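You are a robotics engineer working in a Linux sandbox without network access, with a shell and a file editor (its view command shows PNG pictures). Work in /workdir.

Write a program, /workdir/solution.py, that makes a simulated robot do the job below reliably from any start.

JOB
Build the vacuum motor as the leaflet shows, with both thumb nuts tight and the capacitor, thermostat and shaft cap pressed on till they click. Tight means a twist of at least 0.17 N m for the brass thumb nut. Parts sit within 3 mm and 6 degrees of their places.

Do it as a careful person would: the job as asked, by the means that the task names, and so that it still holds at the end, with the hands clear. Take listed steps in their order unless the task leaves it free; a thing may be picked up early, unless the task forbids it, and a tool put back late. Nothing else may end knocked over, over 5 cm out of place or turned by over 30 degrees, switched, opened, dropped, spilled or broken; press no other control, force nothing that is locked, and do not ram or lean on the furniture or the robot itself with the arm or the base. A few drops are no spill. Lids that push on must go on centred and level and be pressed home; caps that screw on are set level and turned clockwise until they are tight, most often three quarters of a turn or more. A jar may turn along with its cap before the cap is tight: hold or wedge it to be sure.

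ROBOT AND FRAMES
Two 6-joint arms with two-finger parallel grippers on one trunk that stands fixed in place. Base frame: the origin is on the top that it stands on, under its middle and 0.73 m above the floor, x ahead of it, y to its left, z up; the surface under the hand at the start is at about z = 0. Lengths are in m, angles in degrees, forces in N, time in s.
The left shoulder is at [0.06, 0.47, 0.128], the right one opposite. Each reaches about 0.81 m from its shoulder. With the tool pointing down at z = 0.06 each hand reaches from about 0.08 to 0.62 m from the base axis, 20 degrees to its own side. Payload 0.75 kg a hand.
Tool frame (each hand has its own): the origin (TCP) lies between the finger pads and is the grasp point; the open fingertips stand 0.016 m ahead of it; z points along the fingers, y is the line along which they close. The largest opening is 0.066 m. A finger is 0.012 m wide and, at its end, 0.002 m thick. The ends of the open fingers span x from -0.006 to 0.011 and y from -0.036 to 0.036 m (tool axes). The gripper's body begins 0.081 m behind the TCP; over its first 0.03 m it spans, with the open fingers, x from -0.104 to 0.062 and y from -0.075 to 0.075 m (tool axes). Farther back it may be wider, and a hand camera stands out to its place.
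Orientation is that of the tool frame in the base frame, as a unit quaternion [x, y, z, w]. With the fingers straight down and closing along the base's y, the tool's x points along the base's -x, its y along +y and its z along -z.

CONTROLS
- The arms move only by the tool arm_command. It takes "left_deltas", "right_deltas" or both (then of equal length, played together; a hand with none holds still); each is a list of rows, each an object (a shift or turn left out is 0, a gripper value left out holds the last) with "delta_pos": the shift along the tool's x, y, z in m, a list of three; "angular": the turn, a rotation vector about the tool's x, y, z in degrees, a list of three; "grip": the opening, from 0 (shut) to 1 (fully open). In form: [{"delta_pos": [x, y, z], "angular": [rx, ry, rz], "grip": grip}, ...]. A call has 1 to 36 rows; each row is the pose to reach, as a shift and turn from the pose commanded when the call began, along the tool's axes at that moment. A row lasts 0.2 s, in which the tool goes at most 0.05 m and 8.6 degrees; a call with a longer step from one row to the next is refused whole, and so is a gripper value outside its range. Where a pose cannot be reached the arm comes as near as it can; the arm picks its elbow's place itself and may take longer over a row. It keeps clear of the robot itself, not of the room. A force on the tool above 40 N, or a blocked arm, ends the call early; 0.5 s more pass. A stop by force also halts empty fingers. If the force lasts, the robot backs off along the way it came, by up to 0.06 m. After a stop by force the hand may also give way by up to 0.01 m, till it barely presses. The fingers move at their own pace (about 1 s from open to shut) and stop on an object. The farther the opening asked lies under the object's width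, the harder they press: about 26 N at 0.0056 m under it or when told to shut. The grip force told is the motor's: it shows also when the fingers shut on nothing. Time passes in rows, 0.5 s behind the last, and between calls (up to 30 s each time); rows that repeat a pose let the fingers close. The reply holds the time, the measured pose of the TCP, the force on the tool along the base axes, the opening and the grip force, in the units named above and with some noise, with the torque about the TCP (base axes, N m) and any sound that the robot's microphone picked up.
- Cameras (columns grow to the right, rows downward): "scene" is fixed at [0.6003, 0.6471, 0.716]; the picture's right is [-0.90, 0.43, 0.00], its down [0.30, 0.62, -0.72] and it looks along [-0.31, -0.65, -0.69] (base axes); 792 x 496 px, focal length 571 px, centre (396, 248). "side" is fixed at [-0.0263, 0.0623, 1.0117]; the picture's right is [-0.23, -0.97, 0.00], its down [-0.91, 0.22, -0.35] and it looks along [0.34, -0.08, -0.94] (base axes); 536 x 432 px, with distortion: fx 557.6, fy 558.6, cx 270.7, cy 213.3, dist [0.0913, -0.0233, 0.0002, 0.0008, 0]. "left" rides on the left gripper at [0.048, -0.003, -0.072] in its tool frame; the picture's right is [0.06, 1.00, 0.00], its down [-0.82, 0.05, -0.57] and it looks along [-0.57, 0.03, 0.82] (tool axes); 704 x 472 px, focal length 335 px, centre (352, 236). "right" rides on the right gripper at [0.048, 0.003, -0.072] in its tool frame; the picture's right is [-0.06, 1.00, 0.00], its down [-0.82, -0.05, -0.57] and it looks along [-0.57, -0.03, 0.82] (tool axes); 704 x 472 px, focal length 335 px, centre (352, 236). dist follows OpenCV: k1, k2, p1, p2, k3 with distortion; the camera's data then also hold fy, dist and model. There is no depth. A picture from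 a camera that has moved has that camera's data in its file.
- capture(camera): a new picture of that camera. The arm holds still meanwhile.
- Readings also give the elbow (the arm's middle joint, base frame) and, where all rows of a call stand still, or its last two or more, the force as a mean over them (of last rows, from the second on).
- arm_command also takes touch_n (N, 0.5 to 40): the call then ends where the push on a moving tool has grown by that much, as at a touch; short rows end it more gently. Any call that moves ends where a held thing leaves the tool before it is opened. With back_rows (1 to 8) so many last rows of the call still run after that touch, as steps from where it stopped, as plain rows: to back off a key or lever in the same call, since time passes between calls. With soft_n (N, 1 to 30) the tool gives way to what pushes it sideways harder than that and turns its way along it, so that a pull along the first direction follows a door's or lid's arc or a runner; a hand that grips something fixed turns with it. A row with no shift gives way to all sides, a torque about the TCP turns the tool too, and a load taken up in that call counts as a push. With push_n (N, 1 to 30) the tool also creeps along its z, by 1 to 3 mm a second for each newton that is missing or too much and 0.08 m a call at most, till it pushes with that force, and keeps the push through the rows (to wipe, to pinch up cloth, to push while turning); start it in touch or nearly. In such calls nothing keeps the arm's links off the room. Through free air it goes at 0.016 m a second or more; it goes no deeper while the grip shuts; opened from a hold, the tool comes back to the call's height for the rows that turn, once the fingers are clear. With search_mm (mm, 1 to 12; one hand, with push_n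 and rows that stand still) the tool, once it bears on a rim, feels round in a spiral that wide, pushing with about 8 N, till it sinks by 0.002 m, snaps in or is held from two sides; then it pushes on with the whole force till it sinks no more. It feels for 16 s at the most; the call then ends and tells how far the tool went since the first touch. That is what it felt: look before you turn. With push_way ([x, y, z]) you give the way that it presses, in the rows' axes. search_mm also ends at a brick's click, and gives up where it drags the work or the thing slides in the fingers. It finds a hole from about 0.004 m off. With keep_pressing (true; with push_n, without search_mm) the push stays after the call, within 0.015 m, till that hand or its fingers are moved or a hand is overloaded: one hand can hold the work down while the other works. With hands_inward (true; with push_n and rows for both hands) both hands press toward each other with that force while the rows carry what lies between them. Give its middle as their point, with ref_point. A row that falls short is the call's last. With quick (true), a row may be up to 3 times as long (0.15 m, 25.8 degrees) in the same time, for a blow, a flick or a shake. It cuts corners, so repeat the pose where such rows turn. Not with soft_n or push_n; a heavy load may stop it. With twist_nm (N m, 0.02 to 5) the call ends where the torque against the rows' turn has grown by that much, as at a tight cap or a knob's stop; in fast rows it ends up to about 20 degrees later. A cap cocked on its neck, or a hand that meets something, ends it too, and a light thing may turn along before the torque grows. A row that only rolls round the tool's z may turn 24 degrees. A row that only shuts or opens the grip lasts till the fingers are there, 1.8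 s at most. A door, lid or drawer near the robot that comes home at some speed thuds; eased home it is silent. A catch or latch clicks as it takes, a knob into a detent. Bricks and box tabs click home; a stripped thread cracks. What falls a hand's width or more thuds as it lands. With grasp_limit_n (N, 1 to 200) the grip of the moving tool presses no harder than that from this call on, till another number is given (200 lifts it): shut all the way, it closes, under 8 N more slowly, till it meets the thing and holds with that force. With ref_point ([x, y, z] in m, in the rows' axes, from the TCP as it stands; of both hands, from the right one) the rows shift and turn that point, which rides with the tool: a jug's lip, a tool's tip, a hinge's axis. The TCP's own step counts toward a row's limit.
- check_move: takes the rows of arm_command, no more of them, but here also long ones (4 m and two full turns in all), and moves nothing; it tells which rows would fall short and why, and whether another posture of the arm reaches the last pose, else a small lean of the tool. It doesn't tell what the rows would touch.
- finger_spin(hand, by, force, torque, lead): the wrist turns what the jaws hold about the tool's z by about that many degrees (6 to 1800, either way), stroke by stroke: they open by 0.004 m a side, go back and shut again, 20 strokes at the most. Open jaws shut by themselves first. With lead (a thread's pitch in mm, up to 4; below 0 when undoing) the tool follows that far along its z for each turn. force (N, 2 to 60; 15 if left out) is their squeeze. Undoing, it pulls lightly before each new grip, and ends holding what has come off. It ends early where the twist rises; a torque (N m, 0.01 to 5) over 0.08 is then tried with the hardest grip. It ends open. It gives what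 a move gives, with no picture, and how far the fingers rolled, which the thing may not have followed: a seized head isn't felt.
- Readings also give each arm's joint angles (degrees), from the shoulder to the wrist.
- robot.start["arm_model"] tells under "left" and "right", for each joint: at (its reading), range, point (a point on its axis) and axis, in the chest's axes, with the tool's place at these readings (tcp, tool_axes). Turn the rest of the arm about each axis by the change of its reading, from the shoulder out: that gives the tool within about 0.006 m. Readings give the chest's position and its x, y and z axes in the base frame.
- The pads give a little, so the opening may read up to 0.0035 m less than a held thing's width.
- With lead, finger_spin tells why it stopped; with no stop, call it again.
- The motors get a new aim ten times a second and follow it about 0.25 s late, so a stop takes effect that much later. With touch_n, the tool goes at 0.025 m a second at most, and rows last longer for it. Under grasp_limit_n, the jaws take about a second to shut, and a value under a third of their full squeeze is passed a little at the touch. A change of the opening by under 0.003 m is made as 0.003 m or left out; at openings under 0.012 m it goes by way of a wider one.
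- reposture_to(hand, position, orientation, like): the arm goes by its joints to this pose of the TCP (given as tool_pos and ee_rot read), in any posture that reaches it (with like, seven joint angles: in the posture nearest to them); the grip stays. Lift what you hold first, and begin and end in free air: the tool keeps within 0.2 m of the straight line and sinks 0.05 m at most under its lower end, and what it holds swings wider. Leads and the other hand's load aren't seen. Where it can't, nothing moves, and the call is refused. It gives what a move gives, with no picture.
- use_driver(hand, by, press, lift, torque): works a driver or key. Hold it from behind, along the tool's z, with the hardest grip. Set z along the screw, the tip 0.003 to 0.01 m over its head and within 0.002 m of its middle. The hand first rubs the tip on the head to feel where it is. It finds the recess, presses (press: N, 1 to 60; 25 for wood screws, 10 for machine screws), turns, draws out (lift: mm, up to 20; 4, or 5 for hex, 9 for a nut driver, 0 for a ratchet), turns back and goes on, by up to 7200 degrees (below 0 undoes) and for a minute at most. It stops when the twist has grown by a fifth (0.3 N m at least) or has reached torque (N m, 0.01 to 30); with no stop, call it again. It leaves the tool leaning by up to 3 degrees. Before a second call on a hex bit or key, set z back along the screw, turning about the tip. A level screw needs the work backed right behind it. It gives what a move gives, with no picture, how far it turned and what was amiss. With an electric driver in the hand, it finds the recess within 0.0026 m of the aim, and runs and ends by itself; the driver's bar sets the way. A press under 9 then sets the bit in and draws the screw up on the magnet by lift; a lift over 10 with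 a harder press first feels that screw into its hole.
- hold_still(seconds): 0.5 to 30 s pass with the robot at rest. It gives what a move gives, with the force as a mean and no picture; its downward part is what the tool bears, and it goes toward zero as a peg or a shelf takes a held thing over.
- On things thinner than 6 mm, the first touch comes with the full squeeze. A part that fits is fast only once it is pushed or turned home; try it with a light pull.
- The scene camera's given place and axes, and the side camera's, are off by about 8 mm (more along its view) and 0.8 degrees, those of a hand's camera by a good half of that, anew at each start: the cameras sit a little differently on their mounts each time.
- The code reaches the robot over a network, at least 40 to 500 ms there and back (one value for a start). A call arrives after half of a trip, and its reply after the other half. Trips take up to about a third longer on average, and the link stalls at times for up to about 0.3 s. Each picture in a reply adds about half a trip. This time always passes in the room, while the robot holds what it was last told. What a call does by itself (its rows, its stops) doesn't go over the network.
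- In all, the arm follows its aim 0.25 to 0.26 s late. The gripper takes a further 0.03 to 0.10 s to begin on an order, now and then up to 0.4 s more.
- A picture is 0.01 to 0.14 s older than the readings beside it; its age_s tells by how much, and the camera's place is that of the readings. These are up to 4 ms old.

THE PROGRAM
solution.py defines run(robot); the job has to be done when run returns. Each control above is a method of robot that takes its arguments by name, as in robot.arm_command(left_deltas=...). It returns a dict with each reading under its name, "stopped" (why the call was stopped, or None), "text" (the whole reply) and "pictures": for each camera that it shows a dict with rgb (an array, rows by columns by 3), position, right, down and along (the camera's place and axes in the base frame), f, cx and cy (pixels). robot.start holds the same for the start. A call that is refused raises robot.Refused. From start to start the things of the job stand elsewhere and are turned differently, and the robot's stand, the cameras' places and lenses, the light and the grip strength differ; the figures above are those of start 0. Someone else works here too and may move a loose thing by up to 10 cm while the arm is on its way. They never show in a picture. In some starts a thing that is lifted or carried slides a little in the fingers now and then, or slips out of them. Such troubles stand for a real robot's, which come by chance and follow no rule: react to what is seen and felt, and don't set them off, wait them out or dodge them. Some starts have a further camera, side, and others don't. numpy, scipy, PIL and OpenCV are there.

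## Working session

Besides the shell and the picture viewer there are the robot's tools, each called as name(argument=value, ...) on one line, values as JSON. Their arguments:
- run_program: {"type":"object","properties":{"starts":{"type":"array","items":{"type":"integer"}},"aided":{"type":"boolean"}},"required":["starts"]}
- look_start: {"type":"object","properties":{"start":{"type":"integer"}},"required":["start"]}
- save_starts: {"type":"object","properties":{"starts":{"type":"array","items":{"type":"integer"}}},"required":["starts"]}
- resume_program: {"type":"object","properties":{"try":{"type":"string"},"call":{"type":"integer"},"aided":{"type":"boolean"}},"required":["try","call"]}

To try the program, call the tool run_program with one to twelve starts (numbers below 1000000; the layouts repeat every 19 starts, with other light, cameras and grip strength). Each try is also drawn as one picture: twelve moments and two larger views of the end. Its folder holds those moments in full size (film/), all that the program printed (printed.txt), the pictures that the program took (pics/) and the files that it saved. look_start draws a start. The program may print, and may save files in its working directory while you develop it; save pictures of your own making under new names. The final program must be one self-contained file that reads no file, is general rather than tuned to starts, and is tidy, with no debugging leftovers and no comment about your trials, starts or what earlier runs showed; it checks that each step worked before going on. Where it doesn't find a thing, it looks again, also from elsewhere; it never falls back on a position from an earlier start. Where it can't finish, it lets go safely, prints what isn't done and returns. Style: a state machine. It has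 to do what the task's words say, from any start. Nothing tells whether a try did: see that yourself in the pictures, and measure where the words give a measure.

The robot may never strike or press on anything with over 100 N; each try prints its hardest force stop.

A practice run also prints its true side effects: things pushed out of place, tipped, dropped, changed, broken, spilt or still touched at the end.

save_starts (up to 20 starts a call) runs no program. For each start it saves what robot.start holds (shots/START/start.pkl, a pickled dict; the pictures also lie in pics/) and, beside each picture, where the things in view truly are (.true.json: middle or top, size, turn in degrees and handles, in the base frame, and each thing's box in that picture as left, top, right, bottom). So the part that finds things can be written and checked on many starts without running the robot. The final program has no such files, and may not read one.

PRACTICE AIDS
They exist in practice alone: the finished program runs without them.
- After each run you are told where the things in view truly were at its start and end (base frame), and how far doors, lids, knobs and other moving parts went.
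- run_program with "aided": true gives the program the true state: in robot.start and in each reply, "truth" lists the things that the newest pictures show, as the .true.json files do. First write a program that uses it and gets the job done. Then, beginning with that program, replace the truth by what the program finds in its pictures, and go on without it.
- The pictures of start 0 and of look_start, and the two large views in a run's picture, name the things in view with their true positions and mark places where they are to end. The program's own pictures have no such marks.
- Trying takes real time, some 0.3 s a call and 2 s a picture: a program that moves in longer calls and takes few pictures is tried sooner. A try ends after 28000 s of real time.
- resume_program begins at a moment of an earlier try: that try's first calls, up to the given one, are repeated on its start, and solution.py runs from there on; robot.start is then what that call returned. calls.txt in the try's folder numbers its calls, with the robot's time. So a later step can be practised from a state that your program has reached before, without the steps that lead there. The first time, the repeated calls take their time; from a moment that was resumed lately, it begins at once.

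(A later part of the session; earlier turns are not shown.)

```bash
cd /workdir && cat src/20_shape.py src/40_see.py
```

```text
# ---------------------------------------------------------------- shapes

class Solid:
    """A convex body along z with round holes through it; it is given in millimetres."""

    def __init__(self, low, high, paint, side=None, radius=None, at=(0, 0), outline=None, holes=(), taper=None):
        self.low, self.high = low * MM, high * MM
        self.paint, self.side = paint, side or paint
        self.holes = np.array(holes, float).reshape(-1, 3) * MM
        self.round, self.straight = outline is None, taper is None
        if self.round:
            self.at = np.array(at, float) * MM
            self.radii = np.array([radius, taper or radius]) * MM
        else:
            self.outline = np.array(outline, float) * MM
            along = unit(np.roll(self.outline, -1, 0) - self.outline)
            self.normals = np.c_[along[:, 1], -along[:, 0]]
            self.offsets = (self.normals * self.outline).sum(1)

    def contains(self, points):
        flat = points[:, :2]
        inside = (points[:, 2] > self.low) & (points[:, 2] < self.high)
        if self.round:
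            inside &= np.linalg.norm(flat - self.at, axis=1) < np.interp(points[:, 2], (self.low, self.high), self.radii)
        else:
            inside &= (flat @ self.normals.T < self.offsets).all(1)
        for x, y, radius in self.holes:
            inside &= np.hypot(flat[:, 0] - x, flat[:, 1] - y) > radius
        return inside

    def passage(self, points, rays):
        """How far each unit ray from a point runs through the body."""
        def in_circle(centre, radius):
            offset = points[:, :2] - centre
            a = (rays[:, :2] ** 2).sum(1) + 1e-12
            b = (offset * rays[:, :2]).sum(1)
            root = np.sqrt(np.maximum(b * b - a * ((offset ** 2).sum(1) - radius ** 2), 0))
            return (-b - root) / a, (-b + root) / a

        ends = (np.array([[self.low], [self.high]]) - points[:, 2]) / (rays[:, 2] + 1e-12)
        enter, leave = np.maximum(ends.min(0), 0), ends.max(0)
        if self.round:
            near, far = in_circle(self.at, self.radii.min() - 0.1 * MM)
        else:
            slope = rays[:, :2] @ self.normals.T + 1e-12
            hit = (self.offsets - 0.1 * MM - points[:, :2] @ self.normals.T) / slope
            near, far = np.where(slope < 0, hit, -1).max(1), np.where(slope > 0, hit, 1).min(1)
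        enter, leave = np.maximum(enter, near), np.minimum(leave, far)
        length = leave - enter
        for x, y, radius in self.holes:
            near, far = in_circle((x, y), radius + 0.1 * MM)
            length = length - np.maximum(np.minimum(leave, far) - np.maximum(enter, near), 0)
        return length

    def rim(self, level, step):
        """Points and outward normals round the outside, at a level from 0 (bottom) to 1 (top)."""
        height = self.low + level * (self.high - self.low)
        if self.round:
            return circle(self.at, np.interp(level, (0, 1), self.radii), height, step)
        points, normals = [], []
        for start, end, normal in zip(self.outline, np.roll(self.outline, -1, 0), self.normals):
            for share in spread(np.linalg.norm(end - start), step):
                points.append([*(start + share * (end - start)), height])
                normals.append([*normal, 0])
        return np.array(points), np.array(normals)


def spread(length, step):
    count = max(1, round(length / step))
    return (np.arange(count) + 0.5) / count


def circle(centre, radius, height, step):
    angles = 2 * np.pi * spread(max(2 * np.pi * radius, 14 * step), step)
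    normals = np.c_[np.cos(angles), np.sin(angles), 0 * angles]
    return normals * radius + [*centre, height], normals


def post(x, y, radius, low, high):
    levels = np.arange(low, high + 1e-6, 0.012)
    return np.vstack([circle((x, y), radius, level, 0.012)[0] for level in levels])


def disc(diameter, low, high, paint, side=None, bore=0, at=(0, 0), top=None):
    holes = [(*at, bore / 2)] if bore else []
    return Solid(low, high, paint, side, radius=diameter / 2, at=at, holes=holes, taper=top and top / 2)


def block(xs, ys, low, high, paint, side=None, holes=()):
    outline = [(xs[0], ys[0]), (xs[1], ys[0]), (xs[1], ys[1]), (xs[0], ys[1])]
    return Solid(low, high, paint, side, outline=outline, holes=holes)


def plate(corners, low, high, paint, side=None, holes=()):
    """A plate that is the same in all four quadrants; corners lists those of the first."""
    half = list(corners) + [(-x, y) for x, y in reversed(corners) if x]
    return Solid(low, high, paint, side, outline=half + [(-x, -y) for x, y in half], holes=holes)


class Shape:
    """Solids joined into one thing, with samples of its edges and of its painted faces."""

    def __init__(self, *solids, step=1.5):
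        self.solids, self.step = solids, step * MM
        self.edges, self.tangents = self._sample_edges()
        self.faces, self.normals, self.paints = self._sample_faces()
        self.shuffle = np.random.default_rng(0).permutation(len(self.faces))
        self.pieces = [np.vstack([solid.rim(level, self.step)[0] for level in (0, 1)]) for solid in solids]
        rims = np.vstack(self.pieces)
        skin = np.vstack([rims, self.faces])
        self.cloud = skin[np.unique(np.round(skin / (2 * self.step)), axis=0, return_index=True)[1]]
        self.box = np.array([rims.min(0), rims.max(0)])
        self.centre = self.box.mean(0)
        self.radius = np.linalg.norm(rims - self.centre, axis=1).max()

    def contains(self, points, solids=None):
        inside = np.zeros(len(points), bool)
        for solid in self.solids if solids is None else solids:
            inside |= solid.contains(points)
        return inside

    def hides(self, points, eye):
        rays = unit(eye - points)
        hidden = np.zeros(len(points), bool)
        for solid in self.solids:
            hidden |= solid.passage(points, rays) > 0.4 * MM
        return hidden

    def _sample_edges(self):
        points, tangents = [], []
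        for solid in self.solids:
            alike = [other for other in self.solids if other is not solid and other.paint == solid.paint and other.straight]
            for level, up in ((0, -Z), (1, Z)):
                rims = [solid.rim(level, self.step)]
                for x, y, radius in solid.holes:
                    rim, normals = circle((x, y), radius, solid.high if level else solid.low, self.step)
                    rims.append((rim, -normals))
                for rim, normals in rims:
                    beside = self.contains(rim + 0.3 * MM * (normals - up), alike)
                    beyond = self.contains(rim + 0.3 * MM * (up - normals), alike)
                    across = self.contains(rim + 0.3 * MM * (up + normals), alike)
                    crease = ~beside & ~beyond | (beside ^ beyond) & across
                    points.append(rim[crease])
                    tangents.append(np.cross(Z, normals[crease]))
            if not solid.round:
                heights = solid.low + spread(solid.high - solid.low, self.step) * (solid.high - solid.low)
                line = np.array([[*corner, height] for corner in solid.outline for height in heights])
                points.append(line)
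                tangents.append(np.tile(Z, (len(line), 1)))
        return np.vstack(points), np.vstack(tangents)

    def _sample_faces(self):
        points, normals, paints = [], [], []
        step = 1.3 * self.step
        for solid in self.solids:
            for level in spread(solid.high - solid.low, step):
                rim, outward = solid.rim(level, step)
                points.append(rim), normals.append(outward), paints.extend([solid.side] * len(rim))
            for level, up in ((0, -Z), (1, Z)):
                rim = solid.rim(level, step)[0]
                low, size = rim.min(0), np.ptp(rim, axis=0)
                grid = low + size * [[u, v, 0] for u in spread(size[0], step) for v in spread(size[1], step)]
                for aside in (X, -X, Y, -Y):
                    grid = grid[solid.contains(grid - 0.05 * MM * up + 0.5 * MM * aside)]
                points.append(grid), normals.append(np.tile(up, (len(grid), 1))), paints.extend([solid.paint] * len(grid))
                for x, y, radius in solid.holes[solid.holes[:, 2] < 0.006]:
                    line = (2 * spread(2 * radius, step) - 1) * radius
                    mouth = np.array([[x + u, y + v, low[2]] for u in line for v in line if math.hypot(u, v) < 0.8 * radius])
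                    if not self.contains([x + radius + MM, y, low[2]] + 0.3 * MM * up[None])[0]:
                        points.append(mouth), normals.append(np.tile(up, (len(mouth), 1))), paints.extend(["hole"] * len(mouth))
        points, normals = np.vstack(points), np.vstack(normals)
        bare = ~self.contains(points + 0.3 * MM * normals)
        return points[bare], normals[bare], np.array(paints)[bare]

    def outline(self, eye):
        """All edge samples as seen from the eye, those where round sides turn away included."""
        points, tangents = [self.edges], [self.tangents]
        for solid in self.solids:
            if solid.round and np.linalg.norm(eye[:2] - solid.at) > 1.05 * solid.radii.max():
                toward = eye[:2] - solid.at
                aside = math.acos(solid.radii.mean() / np.linalg.norm(toward))
                for sign in (-1, 1):
                    angle = math.atan2(toward[1], toward[0]) + sign * aside
                    ends = [[*(solid.at + radius * np.array([math.cos(angle), math.sin(angle)])), height]
                            for radius, height in zip(solid.radii, (solid.low, solid.high))]
                    along = np.subtract(ends[1], ends[0])
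                    line = ends[0] + spread(solid.high - solid.low, self.step)[:, None] * along
                    points.append(line)
                    tangents.append(np.tile(unit(along), (len(line), 1)))
        return np.vstack(points), np.vstack(tangents)


class Wire:
    """Straight edges, given in millimetres, that hide nothing."""

    centre, radius = np.zeros(3), 0.0

    def __init__(self, *lines, step=1.0):
        lines = np.array(lines, float) * MM
        self.edges = np.vstack([a + spread(np.linalg.norm(b - a), step * MM)[:, None] * (b - a) for a, b in lines])
        self.tangents = np.vstack([np.tile(unit(b - a), (len(spread(np.linalg.norm(b - a), step * MM)), 1))
                                   for a, b in lines])

    def outline(self, eye):
        return self.edges, self.tangents




class Hull:
    """The convex body round some points."""

    def __init__(self, points):
        self.points, self.planes = points, np.unique(ConvexHull(points).equations.round(6), axis=0)
        self.centre = points.mean(0)
        self.radius = np.linalg.norm(points - self.centre, axis=1).max() + MM
        grid = np.mgrid[tuple(slice(low, high, 0.009) for low, high in zip(points.min(0), points.max(0)))].reshape(3, -1)
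        self.cloud = np.vstack([points, grid.T[abs(self.distances(grid) + 0.004) < 0.006]])

    def distances(self, columns):
        return (self.planes[:, :3] @ columns + self.planes[:, 3:]).max(0)

    def hides(self, points, eye):
        slope = self.planes[:, :3] @ (eye - points).T + 1e-12
        hit = (0.7 * MM - self.planes[:, :3] @ points.T - self.planes[:, 3:]) / slope
        return np.where(slope < 0, hit, 0).max(0) < np.where(slope > 0, hit, 1).min(0)
# ---------------------------------------------------------------- pictures

class Picture:
    """A hand camera's picture. Poses that its methods take and give are in the camera's frame."""

    def __init__(self, data, arm=None):
        self.data, self.arm, self.joints, self.width, self.known = data, arm, None, None, (None, None)
        self.rgb = np.asarray(data["rgb"])[..., :3]
        self.focal, self.middle = data["f"], np.array([data["cx"], data["cy"]]) - 0.5
        axes = Rotation.from_matrix(np.c_[data["right"], data["down"], data["along"]]).as_matrix()
        self.read = pose(axes, data["position"])
        self.free = np.ones(self.rgb.shape[:2], np.uint8)

    @property
    @functools.lru_cache(maxsize=4)
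    def tone(self):
        return cv2.log(cv2.GaussianBlur(self.rgb.astype(np.float32), (0, 0), 0.7) + 25)

    @property
    @functools.lru_cache(maxsize=4)
    def slopes(self):
        across = cv2.Sobel(self.tone, -1, 1, 0, scale=1 / 8)
        down = cv2.Sobel(self.tone, -1, 0, 1, scale=1 / 8)
        return cv2.merge([cv2.transform(a * b, np.full((1, 3), 1 / 3)) for a, b in ((across, across), (across, down), (down, down))])

    @property
    def camera(self):
        """Where the camera stood, by all that is known of the arm by now."""
        key = self.arm.errors.tobytes(), self.arm.mount.tobytes()
        if self.known[0] != key:
            self.known = key, self.arm.tool_at(self.joints) @ self.arm.mount
        return self.known[1]

    def project(self, points):
        return points[..., :2] / np.maximum(points[..., 2:], 0.005) * self.focal + self.middle

    def rays(self, pixels):
        flat = (np.asarray(pixels, float) - self.middle) / self.focal
        return np.concatenate([flat, np.ones_like(flat[..., :1])], -1)

    @staticmethod
    def sample(layer, pixels, smooth=cv2.INTER_LINEAR):
        flat = pixels.reshape(-1, 2).astype(np.float32)
        padded = np.vstack([flat, np.zeros((-len(flat) % 512 + 512, 2), np.float32)])
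        values = cv2.remap(layer, padded.reshape(-1, 512, 2), None, smooth, borderMode=cv2.BORDER_CONSTANT)
        return values.reshape(-1, *layer.shape[2:])[:len(flat)].reshape(*pixels.shape[:-1], *layer.shape[2:])

    def in_view(self, pixels):
        size = np.array(self.free.shape[::-1])
        inside = ((pixels > 3) & (pixels < size - 4)).all(-1)
        return inside & (self.sample(self.free, pixels, cv2.INTER_NEAREST) > 0)

    def across(self, points, tangents):
        """Unit normals, in the picture, of edges through the points."""
        along = unit(self.project(points + 0.1 * MM * tangents) - self.project(points))
        return np.stack([-along[..., 1], along[..., 0]], -1)

    def contrast(self, pixels, normals):
        """From 0 to 1: how clear an edge with that normal is at each pixel."""
        xx, xy, yy = np.moveaxis(self.sample(self.slopes, pixels), -1, 0)
        u, v = normals[..., 0], normals[..., 1]
        square = xx * u * u + 2 * xy * u * v + yy * v * v
        return np.maximum(2 * square - xx - yy, 0) / (xx + yy + CLEAR_EDGE ** 2)


CLEAR_EDGE = 0.035


def hidden(points, bodies):
    """Which points (camera frame) lie behind one of the bodies, given as (shape, pose)."""
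    covered = np.zeros(len(points), bool)
    for shape, frame in bodies:
        centre, rays = apply(frame, shape.centre), unit(points)
        near = ~covered & (np.linalg.norm(np.cross(rays, centre), axis=1) < shape.radius)
        if near.any():
            back = inverse(frame)
            covered[near] = shape.hides(apply(back, points[near]), back[:3, 3])
    return covered


def visible_edges(picture, members, frame, screens=(), limit=700):
    """The edge samples in sight of rigidly joined (shape, place) members, in their common frame."""
    points, tangents = [], []
    for shape, place in members:
        edge, along = shape.outline(inverse(frame @ place)[:3, 3])
        points.append(apply(place, edge)), tangents.append(along @ place[:3, :3].T)
    points, tangents = np.vstack(points), np.vstack(tangents)
    seen = apply(frame, points)
    keep = (seen[:, 2] > 0.02) & (np.linalg.norm(np.cross(tangents @ frame[:3, :3].T, unit(seen)), axis=1) > 0.3)
    keep[keep] = ~hidden(seen[keep], [(shape, frame @ place) for shape, place in members] + list(screens))
    index = np.flatnonzero(keep)
    index = index[np.linspace(0, len(index) - 1, min(limit, len(index))).astype(int)]
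    return points[index], tangents[index]


def edge_scores(picture, points, tangents, frames):
    """For each pose, the mean contrast along the edges and the share of them that is in view."""
    frames = np.asarray(frames)
    seen = points @ frames[:, :3, :3].transpose(0, 2, 1) + frames[:, None, :3, 3]
    pixels = picture.project(seen)
    normals = picture.across(seen, tangents @ frames[:, :3, :3].transpose(0, 2, 1))
    shown = picture.in_view(pixels)
    return (picture.contrast(pixels, normals) * shown).sum(1) / (shown.sum(1) + 10), shown.sum(1) / max(len(points), 1)


def best_slide(picture, points, tangents, frame, reach, step=1.5):
    """The shift in pixels, up to reach, that lays the edges best on those of the picture."""
    seen = apply(frame, points)
    pixels, normals = picture.project(seen), picture.across(seen, tangents @ frame[:3, :3].T)
    line = np.arange(-(reach // step), reach // step + 1) * step
    slides = np.stack(np.meshgrid(line, line), -1).reshape(-1, 2)
    every = max(1, len(pixels) * len(slides) // 400000)
    moved = pixels[::every] + slides[:, None]
    shown = picture.in_view(moved)
    scores = (picture.contrast(moved, normals[::every]) * shown).sum(1) / (shown.sum(1) + 0.15 * shown.shape[1] + 5)
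    return slides[np.argmax(scores * (1 - 0.1 * (slides ** 2).sum(1) / reach ** 2))]


def edge_pulls(picture, points, tangents, frame, reach):
    """For each edge sample: the way in pixels to the nearest clear edge, its weight, and its rate with a nudge."""
    seen = apply(frame, points)
    pixels, normals = picture.project(seen), picture.across(seen, tangents @ frame[:3, :3].T)
    offsets = np.arange(-2 * reach - 2, 2 * reach + 3) / 2
    along = normals[:, ::-1] * [-1, 1]
    lines = pixels[:, None] + offsets[None, :, None] * normals[:, None]
    profile = sum(picture.sample(picture.tone, lines + k * along[:, None]) for k in (-1.2, 0, 1.2)) / 3
    slope = np.sqrt(((profile[:, 2:] - profile[:, :-2]) ** 2).mean(2))
    before, here, after = slope[:, :-2], slope[:, 1:-1], slope[:, 2:]
    offsets = offsets[2:-2]
    clear = here ** 2 / (here ** 2 + CLEAR_EDGE ** 2) * ((here >= before) & (here > after))
    rows, best = np.arange(len(points)), np.argmax(clear * np.exp(-0.7 * (offsets / reach) ** 2), 1)
    fine = 0.25 * (before - after)[rows, best] / np.minimum((before - 2 * here + after)[rows, best], -1e-6)
    pull = offsets[best] + np.clip(fine, -0.5, 0.5)
    weight = clear[rows, best] * picture.in_view(pixels) * picture.in_view(pixels + pull[:, None] * normals)
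    depth = seen[:, 2:]
    rate = np.c_[normals, -(normals * seen[:, :2]).sum(1, keepdims=True) / depth] * picture.focal / depth
    return pull, weight, np.c_[rate, np.cross(seen - frame[:3, 3], rate)]


def certainty(shifts, turns, axes=np.eye(3)):
    """The information matrix of a nudge known to so many millimetres and degrees along the axes."""
    spreads = np.r_[np.broadcast_to(shifts, 3) * MM, np.radians(np.broadcast_to(turns, 3))]
    both = np.kron(np.eye(2), axes)
    return both @ np.diag(spreads ** -2.0) @ both.T


class Fit:
    """A pose found in a picture: score tells how well the edges agree, shown how much of them is in view."""

    def __init__(self, frame, information, score, shown):
        self.frame, self.information, self.score, self.shown = frame, information, score, shown


def settle(picture, points, tangents, frame, expected, prior, reaches):
    for reach in reaches:
        pull, weight, rate = edge_pulls(picture, points, tangents, frame, reach)
        offset, step = gap(frame, expected), np.zeros(6)
        for _ in range(3):
            trust = weight / (1 + ((pull - rate @ step) / (0.35 * reach)) ** 2) ** 2 / max(2.0, len(points) / 120)
            information = rate.T @ (rate * trust[:, None]) + prior
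            step = np.linalg.solve(information, rate.T @ (trust * pull) + prior @ offset)
        frame = nudge(frame, step)
    score, shown = edge_scores(picture, points, tangents, [frame])
    return Fit(frame, information, score[0], shown[0])


def fit(picture, members, expected, prior, screens=(), slide=0, start=None, tries=0, reaches=(4, 3, 2)):
    """Lays the members' edges on those of the picture, held near the expected pose by the prior.

    slide is how many pixels off the start may be; tries is the number of jolts out of a false rest.
    """
    def merit(found):
        offset = gap(found.frame, expected)
        return found.score - 0.002 * offset @ prior @ offset

    frame = expected if start is None else start
    points, tangents = visible_edges(picture, members, frame, screens, 360)
    if len(points) >= 12 and slide:
        spot = picture.project(apply(frame, points).mean(0))
        moved = picture.rays(spot + best_slide(picture, points, tangents, frame, slide))
        frame = pose(swing(picture.rays(spot), moved)) @ frame
        points, tangents = visible_edges(picture, members, frame, screens, 360)
    if len(points) < 12:
        return Fit(frame, prior, 0.0, 0.0)
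    best = settle(picture, points, tangents, frame, expected, prior, reaches)
    chance = np.random.default_rng(0)
    for attempt in range(tries):
        middle = apply(best.frame, np.median(points, 0))
        aside = np.eye(3) - np.outer(unit(middle), unit(middle))
        pinned = np.c_[aside, np.cross(middle - best.frame[:3, 3], aside).T] / (0.7 * MM)
        leeway = np.linalg.inv(prior + pinned.T @ pinned)
        jolt = np.linalg.cholesky(leeway) @ chance.normal(size=6) * (1.0, 0.5, 0.25)[attempt % 3]
        best = max(best, settle(picture, points, tangents, nudge(best.frame, jolt), expected, prior, reaches), key=merit)
    points, tangents = visible_edges(picture, members, best.frame, screens)
    if len(points) < 12:
        return Fit(frame, prior, 0.0, 0.0)
    return settle(picture, points, tangents, best.frame, expected, prior, (2, 1.5))




def fit_and_learn(picture, members, predict, doubt, noise, **options):
    """One step of a Kalman filter: predict gives the members' pose for a change of the unknowns.

    Returns the fit, the change that it speaks for, and the doubt that is left.
    """
    expected = predict(np.zeros(len(doubt)))
    rate = np.array([gap(expected, predict(change)) for change in 1e-4 * np.eye(len(doubt))]).T / 1e-4
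    unsure = rate @ doubt @ rate.T + noise(expected)
    found = fit(picture, members, expected, np.linalg.inv(unsure), **options)
    gain = doubt @ rate.T @ np.linalg.inv(unsure)
    return found, gain @ gap(expected, found.frame), doubt - gain @ (unsure - np.linalg.inv(found.information)) @ gain.T


def variance(shifts, turns, axes=np.eye(3), pivot=np.zeros(3)):
    """The covariance of a nudge whose turns are about a pivot."""
    lever = np.eye(6)
    lever[:3, 3:] = np.cross(-pivot, np.eye(3))
    return lever @ np.linalg.inv(certainty(shifts, turns, axes)) @ lever.T
```

```bash
cd /workdir && cp -r src src_bak_047pre && awk 'length>126 {print FILENAME":"FNR": "$0}' src/*.py; grep -n "block(" src/*.py | grep -c "holes\|side"; grep -n "\.count\b" src/*.py harness.py fake.py
```

```text
src/20_shape.py:170:                         points.append(mouth), normals.append(np.tile(up, (len(mouth), 1))), paints.extend(["hole"] * len(mouth))
src/30_parts.py:35: RODS = [Shape(disc(5.1, DECK, 143.6, "steel", at=(s * STUD, 0)), disc(6, 143.6, 158, "steel", at=(s * STUD, 0))) for s in SIDES]
src/35_kinds.py:56:     Kind("capacitor", 1, CAPACITOR, ("yellow",), (Z, X, Y), [(0, 19, Y, 12.5), (0, 19, X, 20), (0, 12, Z, 24), (0, 12, -Z, 24)], 180),
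src/40_see.py:24:         return cv2.merge([cv2.transform(a * b, np.full((1, 3), 1 / 3)) for a, b in ((across, across), (across, down), (down, down))])
src/50_arm.py:13: FINGER = [Hull(np.vstack([corners((x0, x1), (y0, y1), [z]) for z, x0, x1, y0, y1 in FINGER_SECTIONS[i:i + 2]])) for i in range(3)]
src/50_arm.py:33:     return np.vstack([apply(place, piece.points) for piece, place in fingers_at(opening)]), np.vstack([piece.points for piece in BODY])
src/60_scene.py:66:         return score < SURE_FIT and bool(self.find_housing(picture, stir=12, least=max(score + 0.08, 0.52), slide=60, tries=36, screens=screens))
src/60_scene.py:71:             return sorted(pictures, key=lambda picture: angle_between(apply(inverse(picture.camera), place), SIGHT_IN_PICTURE))
src/60_scene.py:79:             found = fit(picture, self.built, to_camera @ frame, certainty(10, (1, 1, 4), to_camera[:3, :3]), slide=60, tries=3)
src/60_scene.py:94:         return found.score > 0.5 and found.shown > 0.4 and np.linalg.norm(gap(expected @ shift(*shape.centre), found.frame @ shift(*shape.centre))[:3]) < 0.003
src/60_scene.py:122:         return np.min([z - self.ground(points, 0.003), BESIDE_MAT + np.minimum(left - y, y - right), (far + 0.015 - x) * 0.88 + z * 0.47])
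src/60_scene.py:125:         """The least distances from the room of the fingers, and of the gripper's body, the forearm and a (shape, pose) load."""
src/60_scene.py:164:         out, into = (self.way_out(arm, tool, width, obstacles, load) or [] for tool, width in ((arm.tool, arm.width), (goal, opening)))
src/60_scene.py:189:                 higher, upright = (arm.joints_for(pose(lean @ tool[:3, :3], place)) for lean in (np.eye(3), swing(tool[:3, 2], -Z)))
src/60_scene.py:191:                     return [[joints, higher]] + [[joints, higher, upright]] * bool(load and arm.spare(upright) > -2 and tool[2, 2] > -0.9)
src/60_scene.py:195:             """Ways to join a path's ends: directly, by way of a high posture or, with a load, with the fingers on a straight line."""
src/60_scene.py:199:             return [[], hubs] + ([list(line[1:-1])] if load and arm.spare(line).min() > -2 and abs(np.diff(line, axis=0)).max() < 60 else [])
src/60_scene.py:202:             """The length of a path; with a load, which might slip, the parts that are high or near the bench's rim count more."""
src/60_scene.py:208:         ups, downs = ([[joints]] + [each for height in (0.03, 0.06, 0.11, 0.2) for each in raised(joints, height)] for joints in (start, end))
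src/60_scene.py:209:         plain = sorted((up + middle + down[::-1] for up in ups for down in downs for middle in middles(up[-1], down[-1])), key=toll)
src/60_scene.py:226:         joints = branch[-1] + (aim - branch[-1]) * min(1, chance.choice((3, 12)) / np.linalg.norm((aim - branch[-1]) * weights))
src/65_spot.py:40:     likely = [np.log(0.25 + sum(mix[0] * np.exp(-0.5 * (((colours - mix[1:4]) / mix[4:]) ** 2).sum(1)) / (15.7 * np.prod(mix[4:]))
src/65_spot.py:84:     ground = np.digitize(np.min([x - scene.mat[0, 0], y - scene.mat[0, 1], scene.mat[1, 0] - x, scene.mat[1, 1] - y], 0), (-0.009, 0.009))
src/65_spot.py:87:     view.rows = np.where(view.free, ground * 64 ** 3 + (rgb.astype(np.uint8) >> 2) @ np.array([4096, 64, 1], np.int32), -1).astype(np.int32)
src/65_spot.py:132:     return (ODDS[view.rows[rows.clip(0, height - 1), columns.clip(0, width - 1)], paints] * inside) @ areas / (40 * areas.sum())
src/65_spot.py:136:     """A part as one picture shows it: quality tells how well colours and edges agree, lead how much better than in any other pose."""
src/65_spot.py:182:         trials = sorted((slid(view, kind.shape, frame, 0.25 * kind.shape.radius + 0.003) for frame in group), key=lambda trial: -trial[0])
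src/65_spot.py:210:     found = fit(view, [(shape, shift(*-shape.centre))], to_camera @ sighting.frame @ shift(*shape.centre), prior, slide=9, tries=9)
src/65_spot.py:222:         patch = np.array([[(x, side * 6.25, middle + z) for x in np.linspace(-6, 6, 25)] for z in np.linspace(-3, 3, 13)]) * MM
src/65_spot.py:264:     sightings = [sighting] + [look(sighting, view) for view in views if view is not sighting.view and share_in_view(view, sighting) > 0.8]
src/65_spot.py:293:             if sighting.quality > 0.25 and sighting.shown > 0.55 and len(rivals) < 8 and not any(alike(sighting, other) for other in rivals):
src/65_spot.py:295:         ranked = sorted((confirmed(each, scene, views, sharpened if known else resighted) for each in distinct), key=lambda each: -each.merit)
src/70_plan.py:32:     """A place at which a part is taken or left, in any of some like poses: the hand must be free there and up to rise above it.
src/70_plan.py:39:     def __init__(self, scene, kind, frames, obstacles, rise=0.045, slack=0.014, least=0.002, leans=(-58, 58), turning=False, screens=()):
src/70_plan.py:82:             fingers, body = np.minimum((fingers, body), self.scene.clearance(arm, shift(z=height) @ tool, self.opening(grasp), self.obstacles))
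src/70_plan.py:118:     failures = [sum(used is arm and abs(failed.lean - grasp.lean) < 12 for used, failed in source.scene.failed) for arm, grasp in source.choices]
src/70_plan.py:134:     worth = np.minimum(room - size, 0.055) - 0.06 * abs(grid[:, 1]) + 0.2 * np.minimum(reach - 0.3, 0) + np.minimum(elbowroom - 0.1, 0) / 2
src/80_track.py:63:         """Fits the "part", the "motor" or the "mate" in a picture and learns from that; returns the score, or 0 for a poor fit."""
src/80_track.py:67:             held, spot, eye, play = (nudge(*pair) for pair in zip((self.held, self.spot, self.eye, self.play), change.reshape(4, 6)))
src/80_track.py:68:             return inverse(tool @ self.arm.mount if own else eye) @ {"part": tool @ held, "motor": spot, "mate": spot @ play}[body]
src/80_track.py:127:         """Learns from a picture of either hand, seeking farther if things are not where expected; returns whether it showed the motor."""
src/80_track.py:150:         """The tool pose that brings the part to a pose; a round part leaves the hand turned as it is, or as a grasp has it."""
src/80_track.py:199:         return max(step.gates[0][0] + HOVER + step.place[2, 3] - self.place[2, 3] - self.offset[2, 3], 0) if self.members else 0
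src/80_track.py:218:             options.append((2 * covered + likeness + 5 * distance + abs(aside) / 150 + abs(slant - 53) / 60 + max(abs(joints[0]) - 90, 0) / 30, tool))
src/90_job.py:70:         pictures = [self.view(arm, [pose(tool_axes(lean, turned), aside + (x, arm.side * y, z + up)) for up in (0, 0.025, 0.05)])
src/90_job.py:103:             found.mark = thing.mark * (thing.frame[:3, 2] @ found.frame[:3, 2]) + sum(print_on_top(each, scene, found) for each in pictures)
src/90_job.py:186:         if self.released and sum(thing.kind is kind for thing in self.scene.things) < sum(step.kind is kind for step in self.todo):
src/90_job.py:228:         near = self.view(arm, [viewpoint(arm, thing.centre, away + thing.kind.shape.radius, over[:3, :3]) for away in (0.15, 0.2)])
src/90_job.py:233:         while len(self.pictures) < 3 and (found.lead < 0.15 or not (self.pictures or alike(found, thing)) or not found.marked):
1
src/35_kinds.py:11:        self.name, self.count, self.shape, self.keys = name, count, shape, keys
```

```bash
cd /workdir && wc -l src/*.py && cat build.sh && awk 'length>126' src/*.py | wc -l && cat src/10_geom.py src/20_shape.py
```

```text
    90 src/10_geom.py
   226 src/20_shape.py
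    66 src/30_parts.py
    68 src/35_kinds.py
   219 src/40_see.py
   319 src/50_arm.py
   241 src/60_scene.py
   327 src/65_spot.py
   166 src/70_plan.py
    44 src/75_steps.py
   219 src/80_track.py
   472 src/90_job.py
  2457 total
#!/bin/bash
# build.sh [extra files]: concatenates src and extras into solution.py
cd /workdir; cat src/*.py "$@" > solution.py; python3 -m py_compile solution.py && wc -l solution.py
49
import contextlib
import copy
import functools
import itertools
import math
import re

import cv2
import numpy as np
from scipy import ndimage
from scipy.optimize import linear_sum_assignment
from scipy.spatial import ConvexHull, cKDTree
from scipy.spatial.transform import Rotation

MM = 0.001
X, Y, Z = np.eye(3)


# ---------------------------------------------------------------- poses

def turn(vector):
    """Rotation matrix of a rotation vector in radians."""
    return cv2.Rodrigues(np.asarray(vector, float))[0]


def turn_vector(rotation):
    if rotation.trace() > 2.9999:
        return (rotation - rotation.T)[[2, 0, 1], [1, 2, 0]] / 2
    return cv2.Rodrigues(rotation)[0][:, 0]


def about(axis, degrees):
    """The rotation about a unit axis by one angle or by each of many."""
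    x, y, z = axis
    cross, angle = np.array([[0, -z, y], [z, 0, -x], [-y, x, 0]]), np.radians(degrees)[..., None, None]
    return np.eye(3) + np.sin(angle) * cross + (1 - np.cos(angle)) * (cross @ cross)


def pose(rotation=np.eye(3), position=(0, 0, 0)):
    result = np.zeros(np.shape(rotation)[:-2] + (4, 4))
    result[..., :3, :3], result[..., :3, 3], result[..., 3, 3] = rotation, position, 1
    return result


def shift(x=0.0, y=0.0, z=0.0):
    return pose(position=(x, y, z))


def inverse(frame):
    return np.linalg.inv(frame)


def apply(frame, points):
    return np.asarray(points) @ frame[:3, :3].T + frame[:3, 3]


def unit(vector):
    return vector / (np.linalg.norm(vector, axis=-1, keepdims=True) + 1e-12)


def angle_between(a, b):
    return math.degrees(math.acos(np.clip(unit(a) @ unit(b), -1, 1)))


def swing(a, b):
    """The shortest rotation that takes direction a to direction b."""
    axis = np.cross(a, b)
    if np.linalg.norm(axis) < 1e-9:
        axis = np.cross(a, X if abs(unit(a)[0]) < 0.9 else Y)
    return about(unit(axis), angle_between(a, b))


def nudge(frame, step):
    """The frame shifted by step[:3] and turned about its own origin by step[3:]."""
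    return pose(turn(step[3:]) @ frame[:3, :3], frame[:3, 3] + step[:3])


def gap(start, goal):
    """The step that nudges start onto goal."""
    return np.r_[goal[:3, 3] - start[:3, 3], turn_vector(goal[:3, :3] @ start[:3, :3].T)]


def wrap(degrees, period=360):
    return (degrees + period / 2) % period - period / 2


def heading(vector):
    return math.degrees(math.atan2(vector[1], vector[0]))


# ---------------------------------------------------------------- shapes

class Solid:
    """A convex body along z with round holes through it; it is given in millimetres."""

    def __init__(self, low, high, paint, side=None, radius=None, at=(0, 0), outline=None, holes=(), taper=None):
        self.low, self.high = low * MM, high * MM
        self.paint, self.side = paint, side or paint
        self.holes = np.array(holes, float).reshape(-1, 3) * MM
        self.round, self.straight = outline is None, taper is None
        if self.round:
            self.at = np.array(at, float) * MM
            self.radii = np.array([radius, taper or radius]) * MM
        else:
            self.outline = np.array(outline, float) * MM
            along = unit(np.roll(self.outline, -1, 0) - self.outline)
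            self.normals = np.c_[along[:, 1], -along[:, 0]]
            self.offsets = (self.normals * self.outline).sum(1)

    def contains(self, points):
        flat = points[:, :2]
        inside = (points[:, 2] > self.low) & (points[:, 2] < self.high)
        if self.round:
            inside &= np.linalg.norm(flat - self.at, axis=1) < np.interp(points[:, 2], (self.low, self.high), self.radii)
        else:
            inside &= (flat @ self.normals.T < self.offsets).all(1)
        for x, y, radius in self.holes:
            inside &= np.hypot(flat[:, 0] - x, flat[:, 1] - y) > radius
        return inside

    def passage(self, points, rays):
        """How far each unit ray from a point runs through the body."""
        def in_circle(centre, radius):
            offset = points[:, :2] - centre
            a = (rays[:, :2] ** 2).sum(1) + 1e-12
            b = (offset * rays[:, :2]).sum(1)
            root = np.sqrt(np.maximum(b * b - a * ((offset ** 2).sum(1) - radius ** 2), 0))
            return (-b - root) / a, (-b + root) / a

        ends = (np.array([[self.low], [self.high]]) - points[:, 2]) / (rays[:, 2] + 1e-12)
        enter, leave = np.maximum(ends.min(0), 0), ends.max(0)
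        if self.round:
            near, far = in_circle(self.at, self.radii.min() - 0.1 * MM)
        else:
            slope = rays[:, :2] @ self.normals.T + 1e-12
            hit = (self.offsets - 0.1 * MM - points[:, :2] @ self.normals.T) / slope
            near, far = np.where(slope < 0, hit, -1).max(1), np.where(slope > 0, hit, 1).min(1)
        enter, leave = np.maximum(enter, near), np.minimum(leave, far)
        length = leave - enter
        for x, y, radius in self.holes:
            near, far = in_circle((x, y), radius + 0.1 * MM)
            length = length - np.maximum(np.minimum(leave, far) - np.maximum(enter, near), 0)
        return length

    def rim(self, level, step):
        """Points and outward normals round the outside, at a level from 0 (bottom) to 1 (top)."""
        height = self.low + level * (self.high - self.low)
        if self.round:
            return circle(self.at, np.interp(level, (0, 1), self.radii), height, step)
        points, normals = [], []
        for start, end, normal in zip(self.outline, np.roll(self.outline, -1, 0), self.normals):
            for share in spread(np.linalg.norm(end - start), step):
                points.append([*(start + share * (end - start)), height])
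                normals.append([*normal, 0])
        return np.array(points), np.array(normals)


def spread(length, step):
    count = max(1, round(length / step))
    return (np.arange(count) + 0.5) / count


def circle(centre, radius, height, step):
    angles = 2 * np.pi * spread(max(2 * np.pi * radius, 14 * step), step)
    normals = np.c_[np.cos(angles), np.sin(angles), 0 * angles]
    return normals * radius + [*centre, height], normals


def post(x, y, radius, low, high):
    levels = np.arange(low, high + 1e-6, 0.012)
    return np.vstack([circle((x, y), radius, level, 0.012)[0] for level in levels])


def disc(diameter, low, high, paint, side=None, bore=0, at=(0, 0), top=None):
    holes = [(*at, bore / 2)] if bore else []
    return Solid(low, high, paint, side, radius=diameter / 2, at=at, holes=holes, taper=top and top / 2)


def block(xs, ys, low, high, paint, side=None, holes=()):
    outline = [(xs[0], ys[0]), (xs[1], ys[0]), (xs[1], ys[1]), (xs[0], ys[1])]
    return Solid(low, high, paint, side, outline=outline, holes=holes)


def plate(corners, low, high, paint, side=None, holes=()):
    """A plate that is the same in all four quadrants; corners lists those of the first."""
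    half = list(corners) + [(-x, y) for x, y in reversed(corners) if x]
    return Solid(low, high, paint, side, outline=half + [(-x, -y) for x, y in half], holes=holes)


class Shape:
    """Solids joined into one thing, with samples of its edges and of its painted faces."""

    def __init__(self, *solids, step=1.5):
        self.solids, self.step = solids, step * MM
        self.edges, self.tangents = self._sample_edges()
        self.faces, self.normals, self.paints = self._sample_faces()
        self.shuffle = np.random.default_rng(0).permutation(len(self.faces))
        self.pieces = [np.vstack([solid.rim(level, self.step)[0] for level in (0, 1)]) for solid in solids]
        rims = np.vstack(self.pieces)
        skin = np.vstack([rims, self.faces])
        self.cloud = skin[np.unique(np.round(skin / (2 * self.step)), axis=0, return_index=True)[1]]
        self.box = np.array([rims.min(0), rims.max(0)])
        self.centre = self.box.mean(0)
        self.radius = np.linalg.norm(rims - self.centre, axis=1).max()

    def contains(self, points, solids=None):
        inside = np.zeros(len(points), bool)
        for solid in self.solids if solids is None else solids:
            inside |= solid.contains(points)
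        return inside

    def hides(self, points, eye):
        rays = unit(eye - points)
        hidden = np.zeros(len(points), bool)
        for solid in self.solids:
            hidden |= solid.passage(points, rays) > 0.4 * MM
        return hidden

    def _sample_edges(self):
        points, tangents = [], []
        for solid in self.solids:
            alike = [other for other in self.solids if other is not solid and other.paint == solid.paint and other.straight]
            for level, up in ((0, -Z), (1, Z)):
                rims = [solid.rim(level, self.step)]
                for x, y, radius in solid.holes:
                    rim, normals = circle((x, y), radius, solid.high if level else solid.low, self.step)
                    rims.append((rim, -normals))
                for rim, normals in rims:
                    beside = self.contains(rim + 0.3 * MM * (normals - up), alike)
                    beyond = self.contains(rim + 0.3 * MM * (up - normals), alike)
                    across = self.contains(rim + 0.3 * MM * (up + normals), alike)
                    crease = ~beside & ~beyond | (beside ^ beyond) & across
                    points.append(rim[crease])
                    tangents.append(np.cross(Z, normals[crease]))
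            if not solid.round:
                heights = solid.low + spread(solid.high - solid.low, self.step) * (solid.high - solid.low)
                line = np.array([[*corner, height] for corner in solid.outline for height in heights])
                points.append(line)
                tangents.append(np.tile(Z, (len(line), 1)))
        return np.vstack(points), np.vstack(tangents)

    def _sample_faces(self):
        points, normals, paints = [], [], []
        step = 1.3 * self.step
        for solid in self.solids:
            for level in spread(solid.high - solid.low, step):
                rim, outward = solid.rim(level, step)
                points.append(rim), normals.append(outward), paints.extend([solid.side] * len(rim))
            for level, up in ((0, -Z), (1, Z)):
                rim = solid.rim(level, step)[0]
                low, size = rim.min(0), np.ptp(rim, axis=0)
                grid = low + size * [[u, v, 0] for u in spread(size[0], step) for v in spread(size[1], step)]
                for aside in (X, -X, Y, -Y):
                    grid = grid[solid.contains(grid - 0.05 * MM * up + 0.5 * MM * aside)]
                points.append(grid), normals.append(np.tile(up, (len(grid), 1))), paints.extend([solid.paint] * len(grid))
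                for x, y, radius in solid.holes[solid.holes[:, 2] < 0.006]:
                    line = (2 * spread(2 * radius, step) - 1) * radius
                    mouth = np.array([[x + u, y + v, low[2]] for u in line for v in line if math.hypot(u, v) < 0.8 * radius])
                    if not self.contains([x + radius + MM, y, low[2]] + 0.3 * MM * up[None])[0]:
                        points.append(mouth), normals.append(np.tile(up, (len(mouth), 1))), paints.extend(["hole"] * len(mouth))
        points, normals = np.vstack(points), np.vstack(normals)
        bare = ~self.contains(points + 0.3 * MM * normals)
        return points[bare], normals[bare], np.array(paints)[bare]

    def outline(self, eye):
        """All edge samples as seen from the eye, those where round sides turn away included."""
        points, tangents = [self.edges], [self.tangents]
        for solid in self.solids:
            if solid.round and np.linalg.norm(eye[:2] - solid.at) > 1.05 * solid.radii.max():
                toward = eye[:2] - solid.at
                aside = math.acos(solid.radii.mean() / np.linalg.norm(toward))
                for sign in (-1, 1):
                    angle = math.atan2(toward[1], toward[0]) + sign * aside
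                    ends = [[*(solid.at + radius * np.array([math.cos(angle), math.sin(angle)])), height]
                            for radius, height in zip(solid.radii, (solid.low, solid.high))]
                    along = np.subtract(ends[1], ends[0])
                    line = ends[0] + spread(solid.high - solid.low, self.step)[:, None] * along
                    points.append(line)
                    tangents.append(np.tile(unit(along), (len(line), 1)))
        return np.vstack(points), np.vstack(tangents)


class Wire:
    """Straight edges, given in millimetres, that hide nothing."""

    centre, radius = np.zeros(3), 0.0

    def __init__(self, *lines, step=1.0):
        lines = np.array(lines, float) * MM
        self.edges = np.vstack([a + spread(np.linalg.norm(b - a), step * MM)[:, None] * (b - a) for a, b in lines])
        self.tangents = np.vstack([np.tile(unit(b - a), (len(spread(np.linalg.norm(b - a), step * MM)), 1))
                                   for a, b in lines])

    def outline(self, eye):
        return self.edges, self.tangents




class Hull:
    """The convex body round some points."""

    def __init__(self, points):
        self.points, self.planes = points, np.unique(ConvexHull(points).equations.round(6), axis=0)
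        self.centre = points.mean(0)
        self.radius = np.linalg.norm(points - self.centre, axis=1).max() + MM
        grid = np.mgrid[tuple(slice(low, high, 0.009) for low, high in zip(points.min(0), points.max(0)))].reshape(3, -1)
        self.cloud = np.vstack([points, grid.T[abs(self.distances(grid) + 0.004) < 0.006]])

    def distances(self, columns):
        return (self.planes[:, :3] @ columns + self.planes[:, 3:]).max(0)

    def hides(self, points, eye):
        slope = self.planes[:, :3] @ (eye - points).T + 1e-12
        hit = (0.7 * MM - self.planes[:, :3] @ points.T - self.planes[:, 3:]) / slope
        return np.where(slope < 0, hit, 0).max(0) < np.where(slope > 0, hit, 1).min(0)
```

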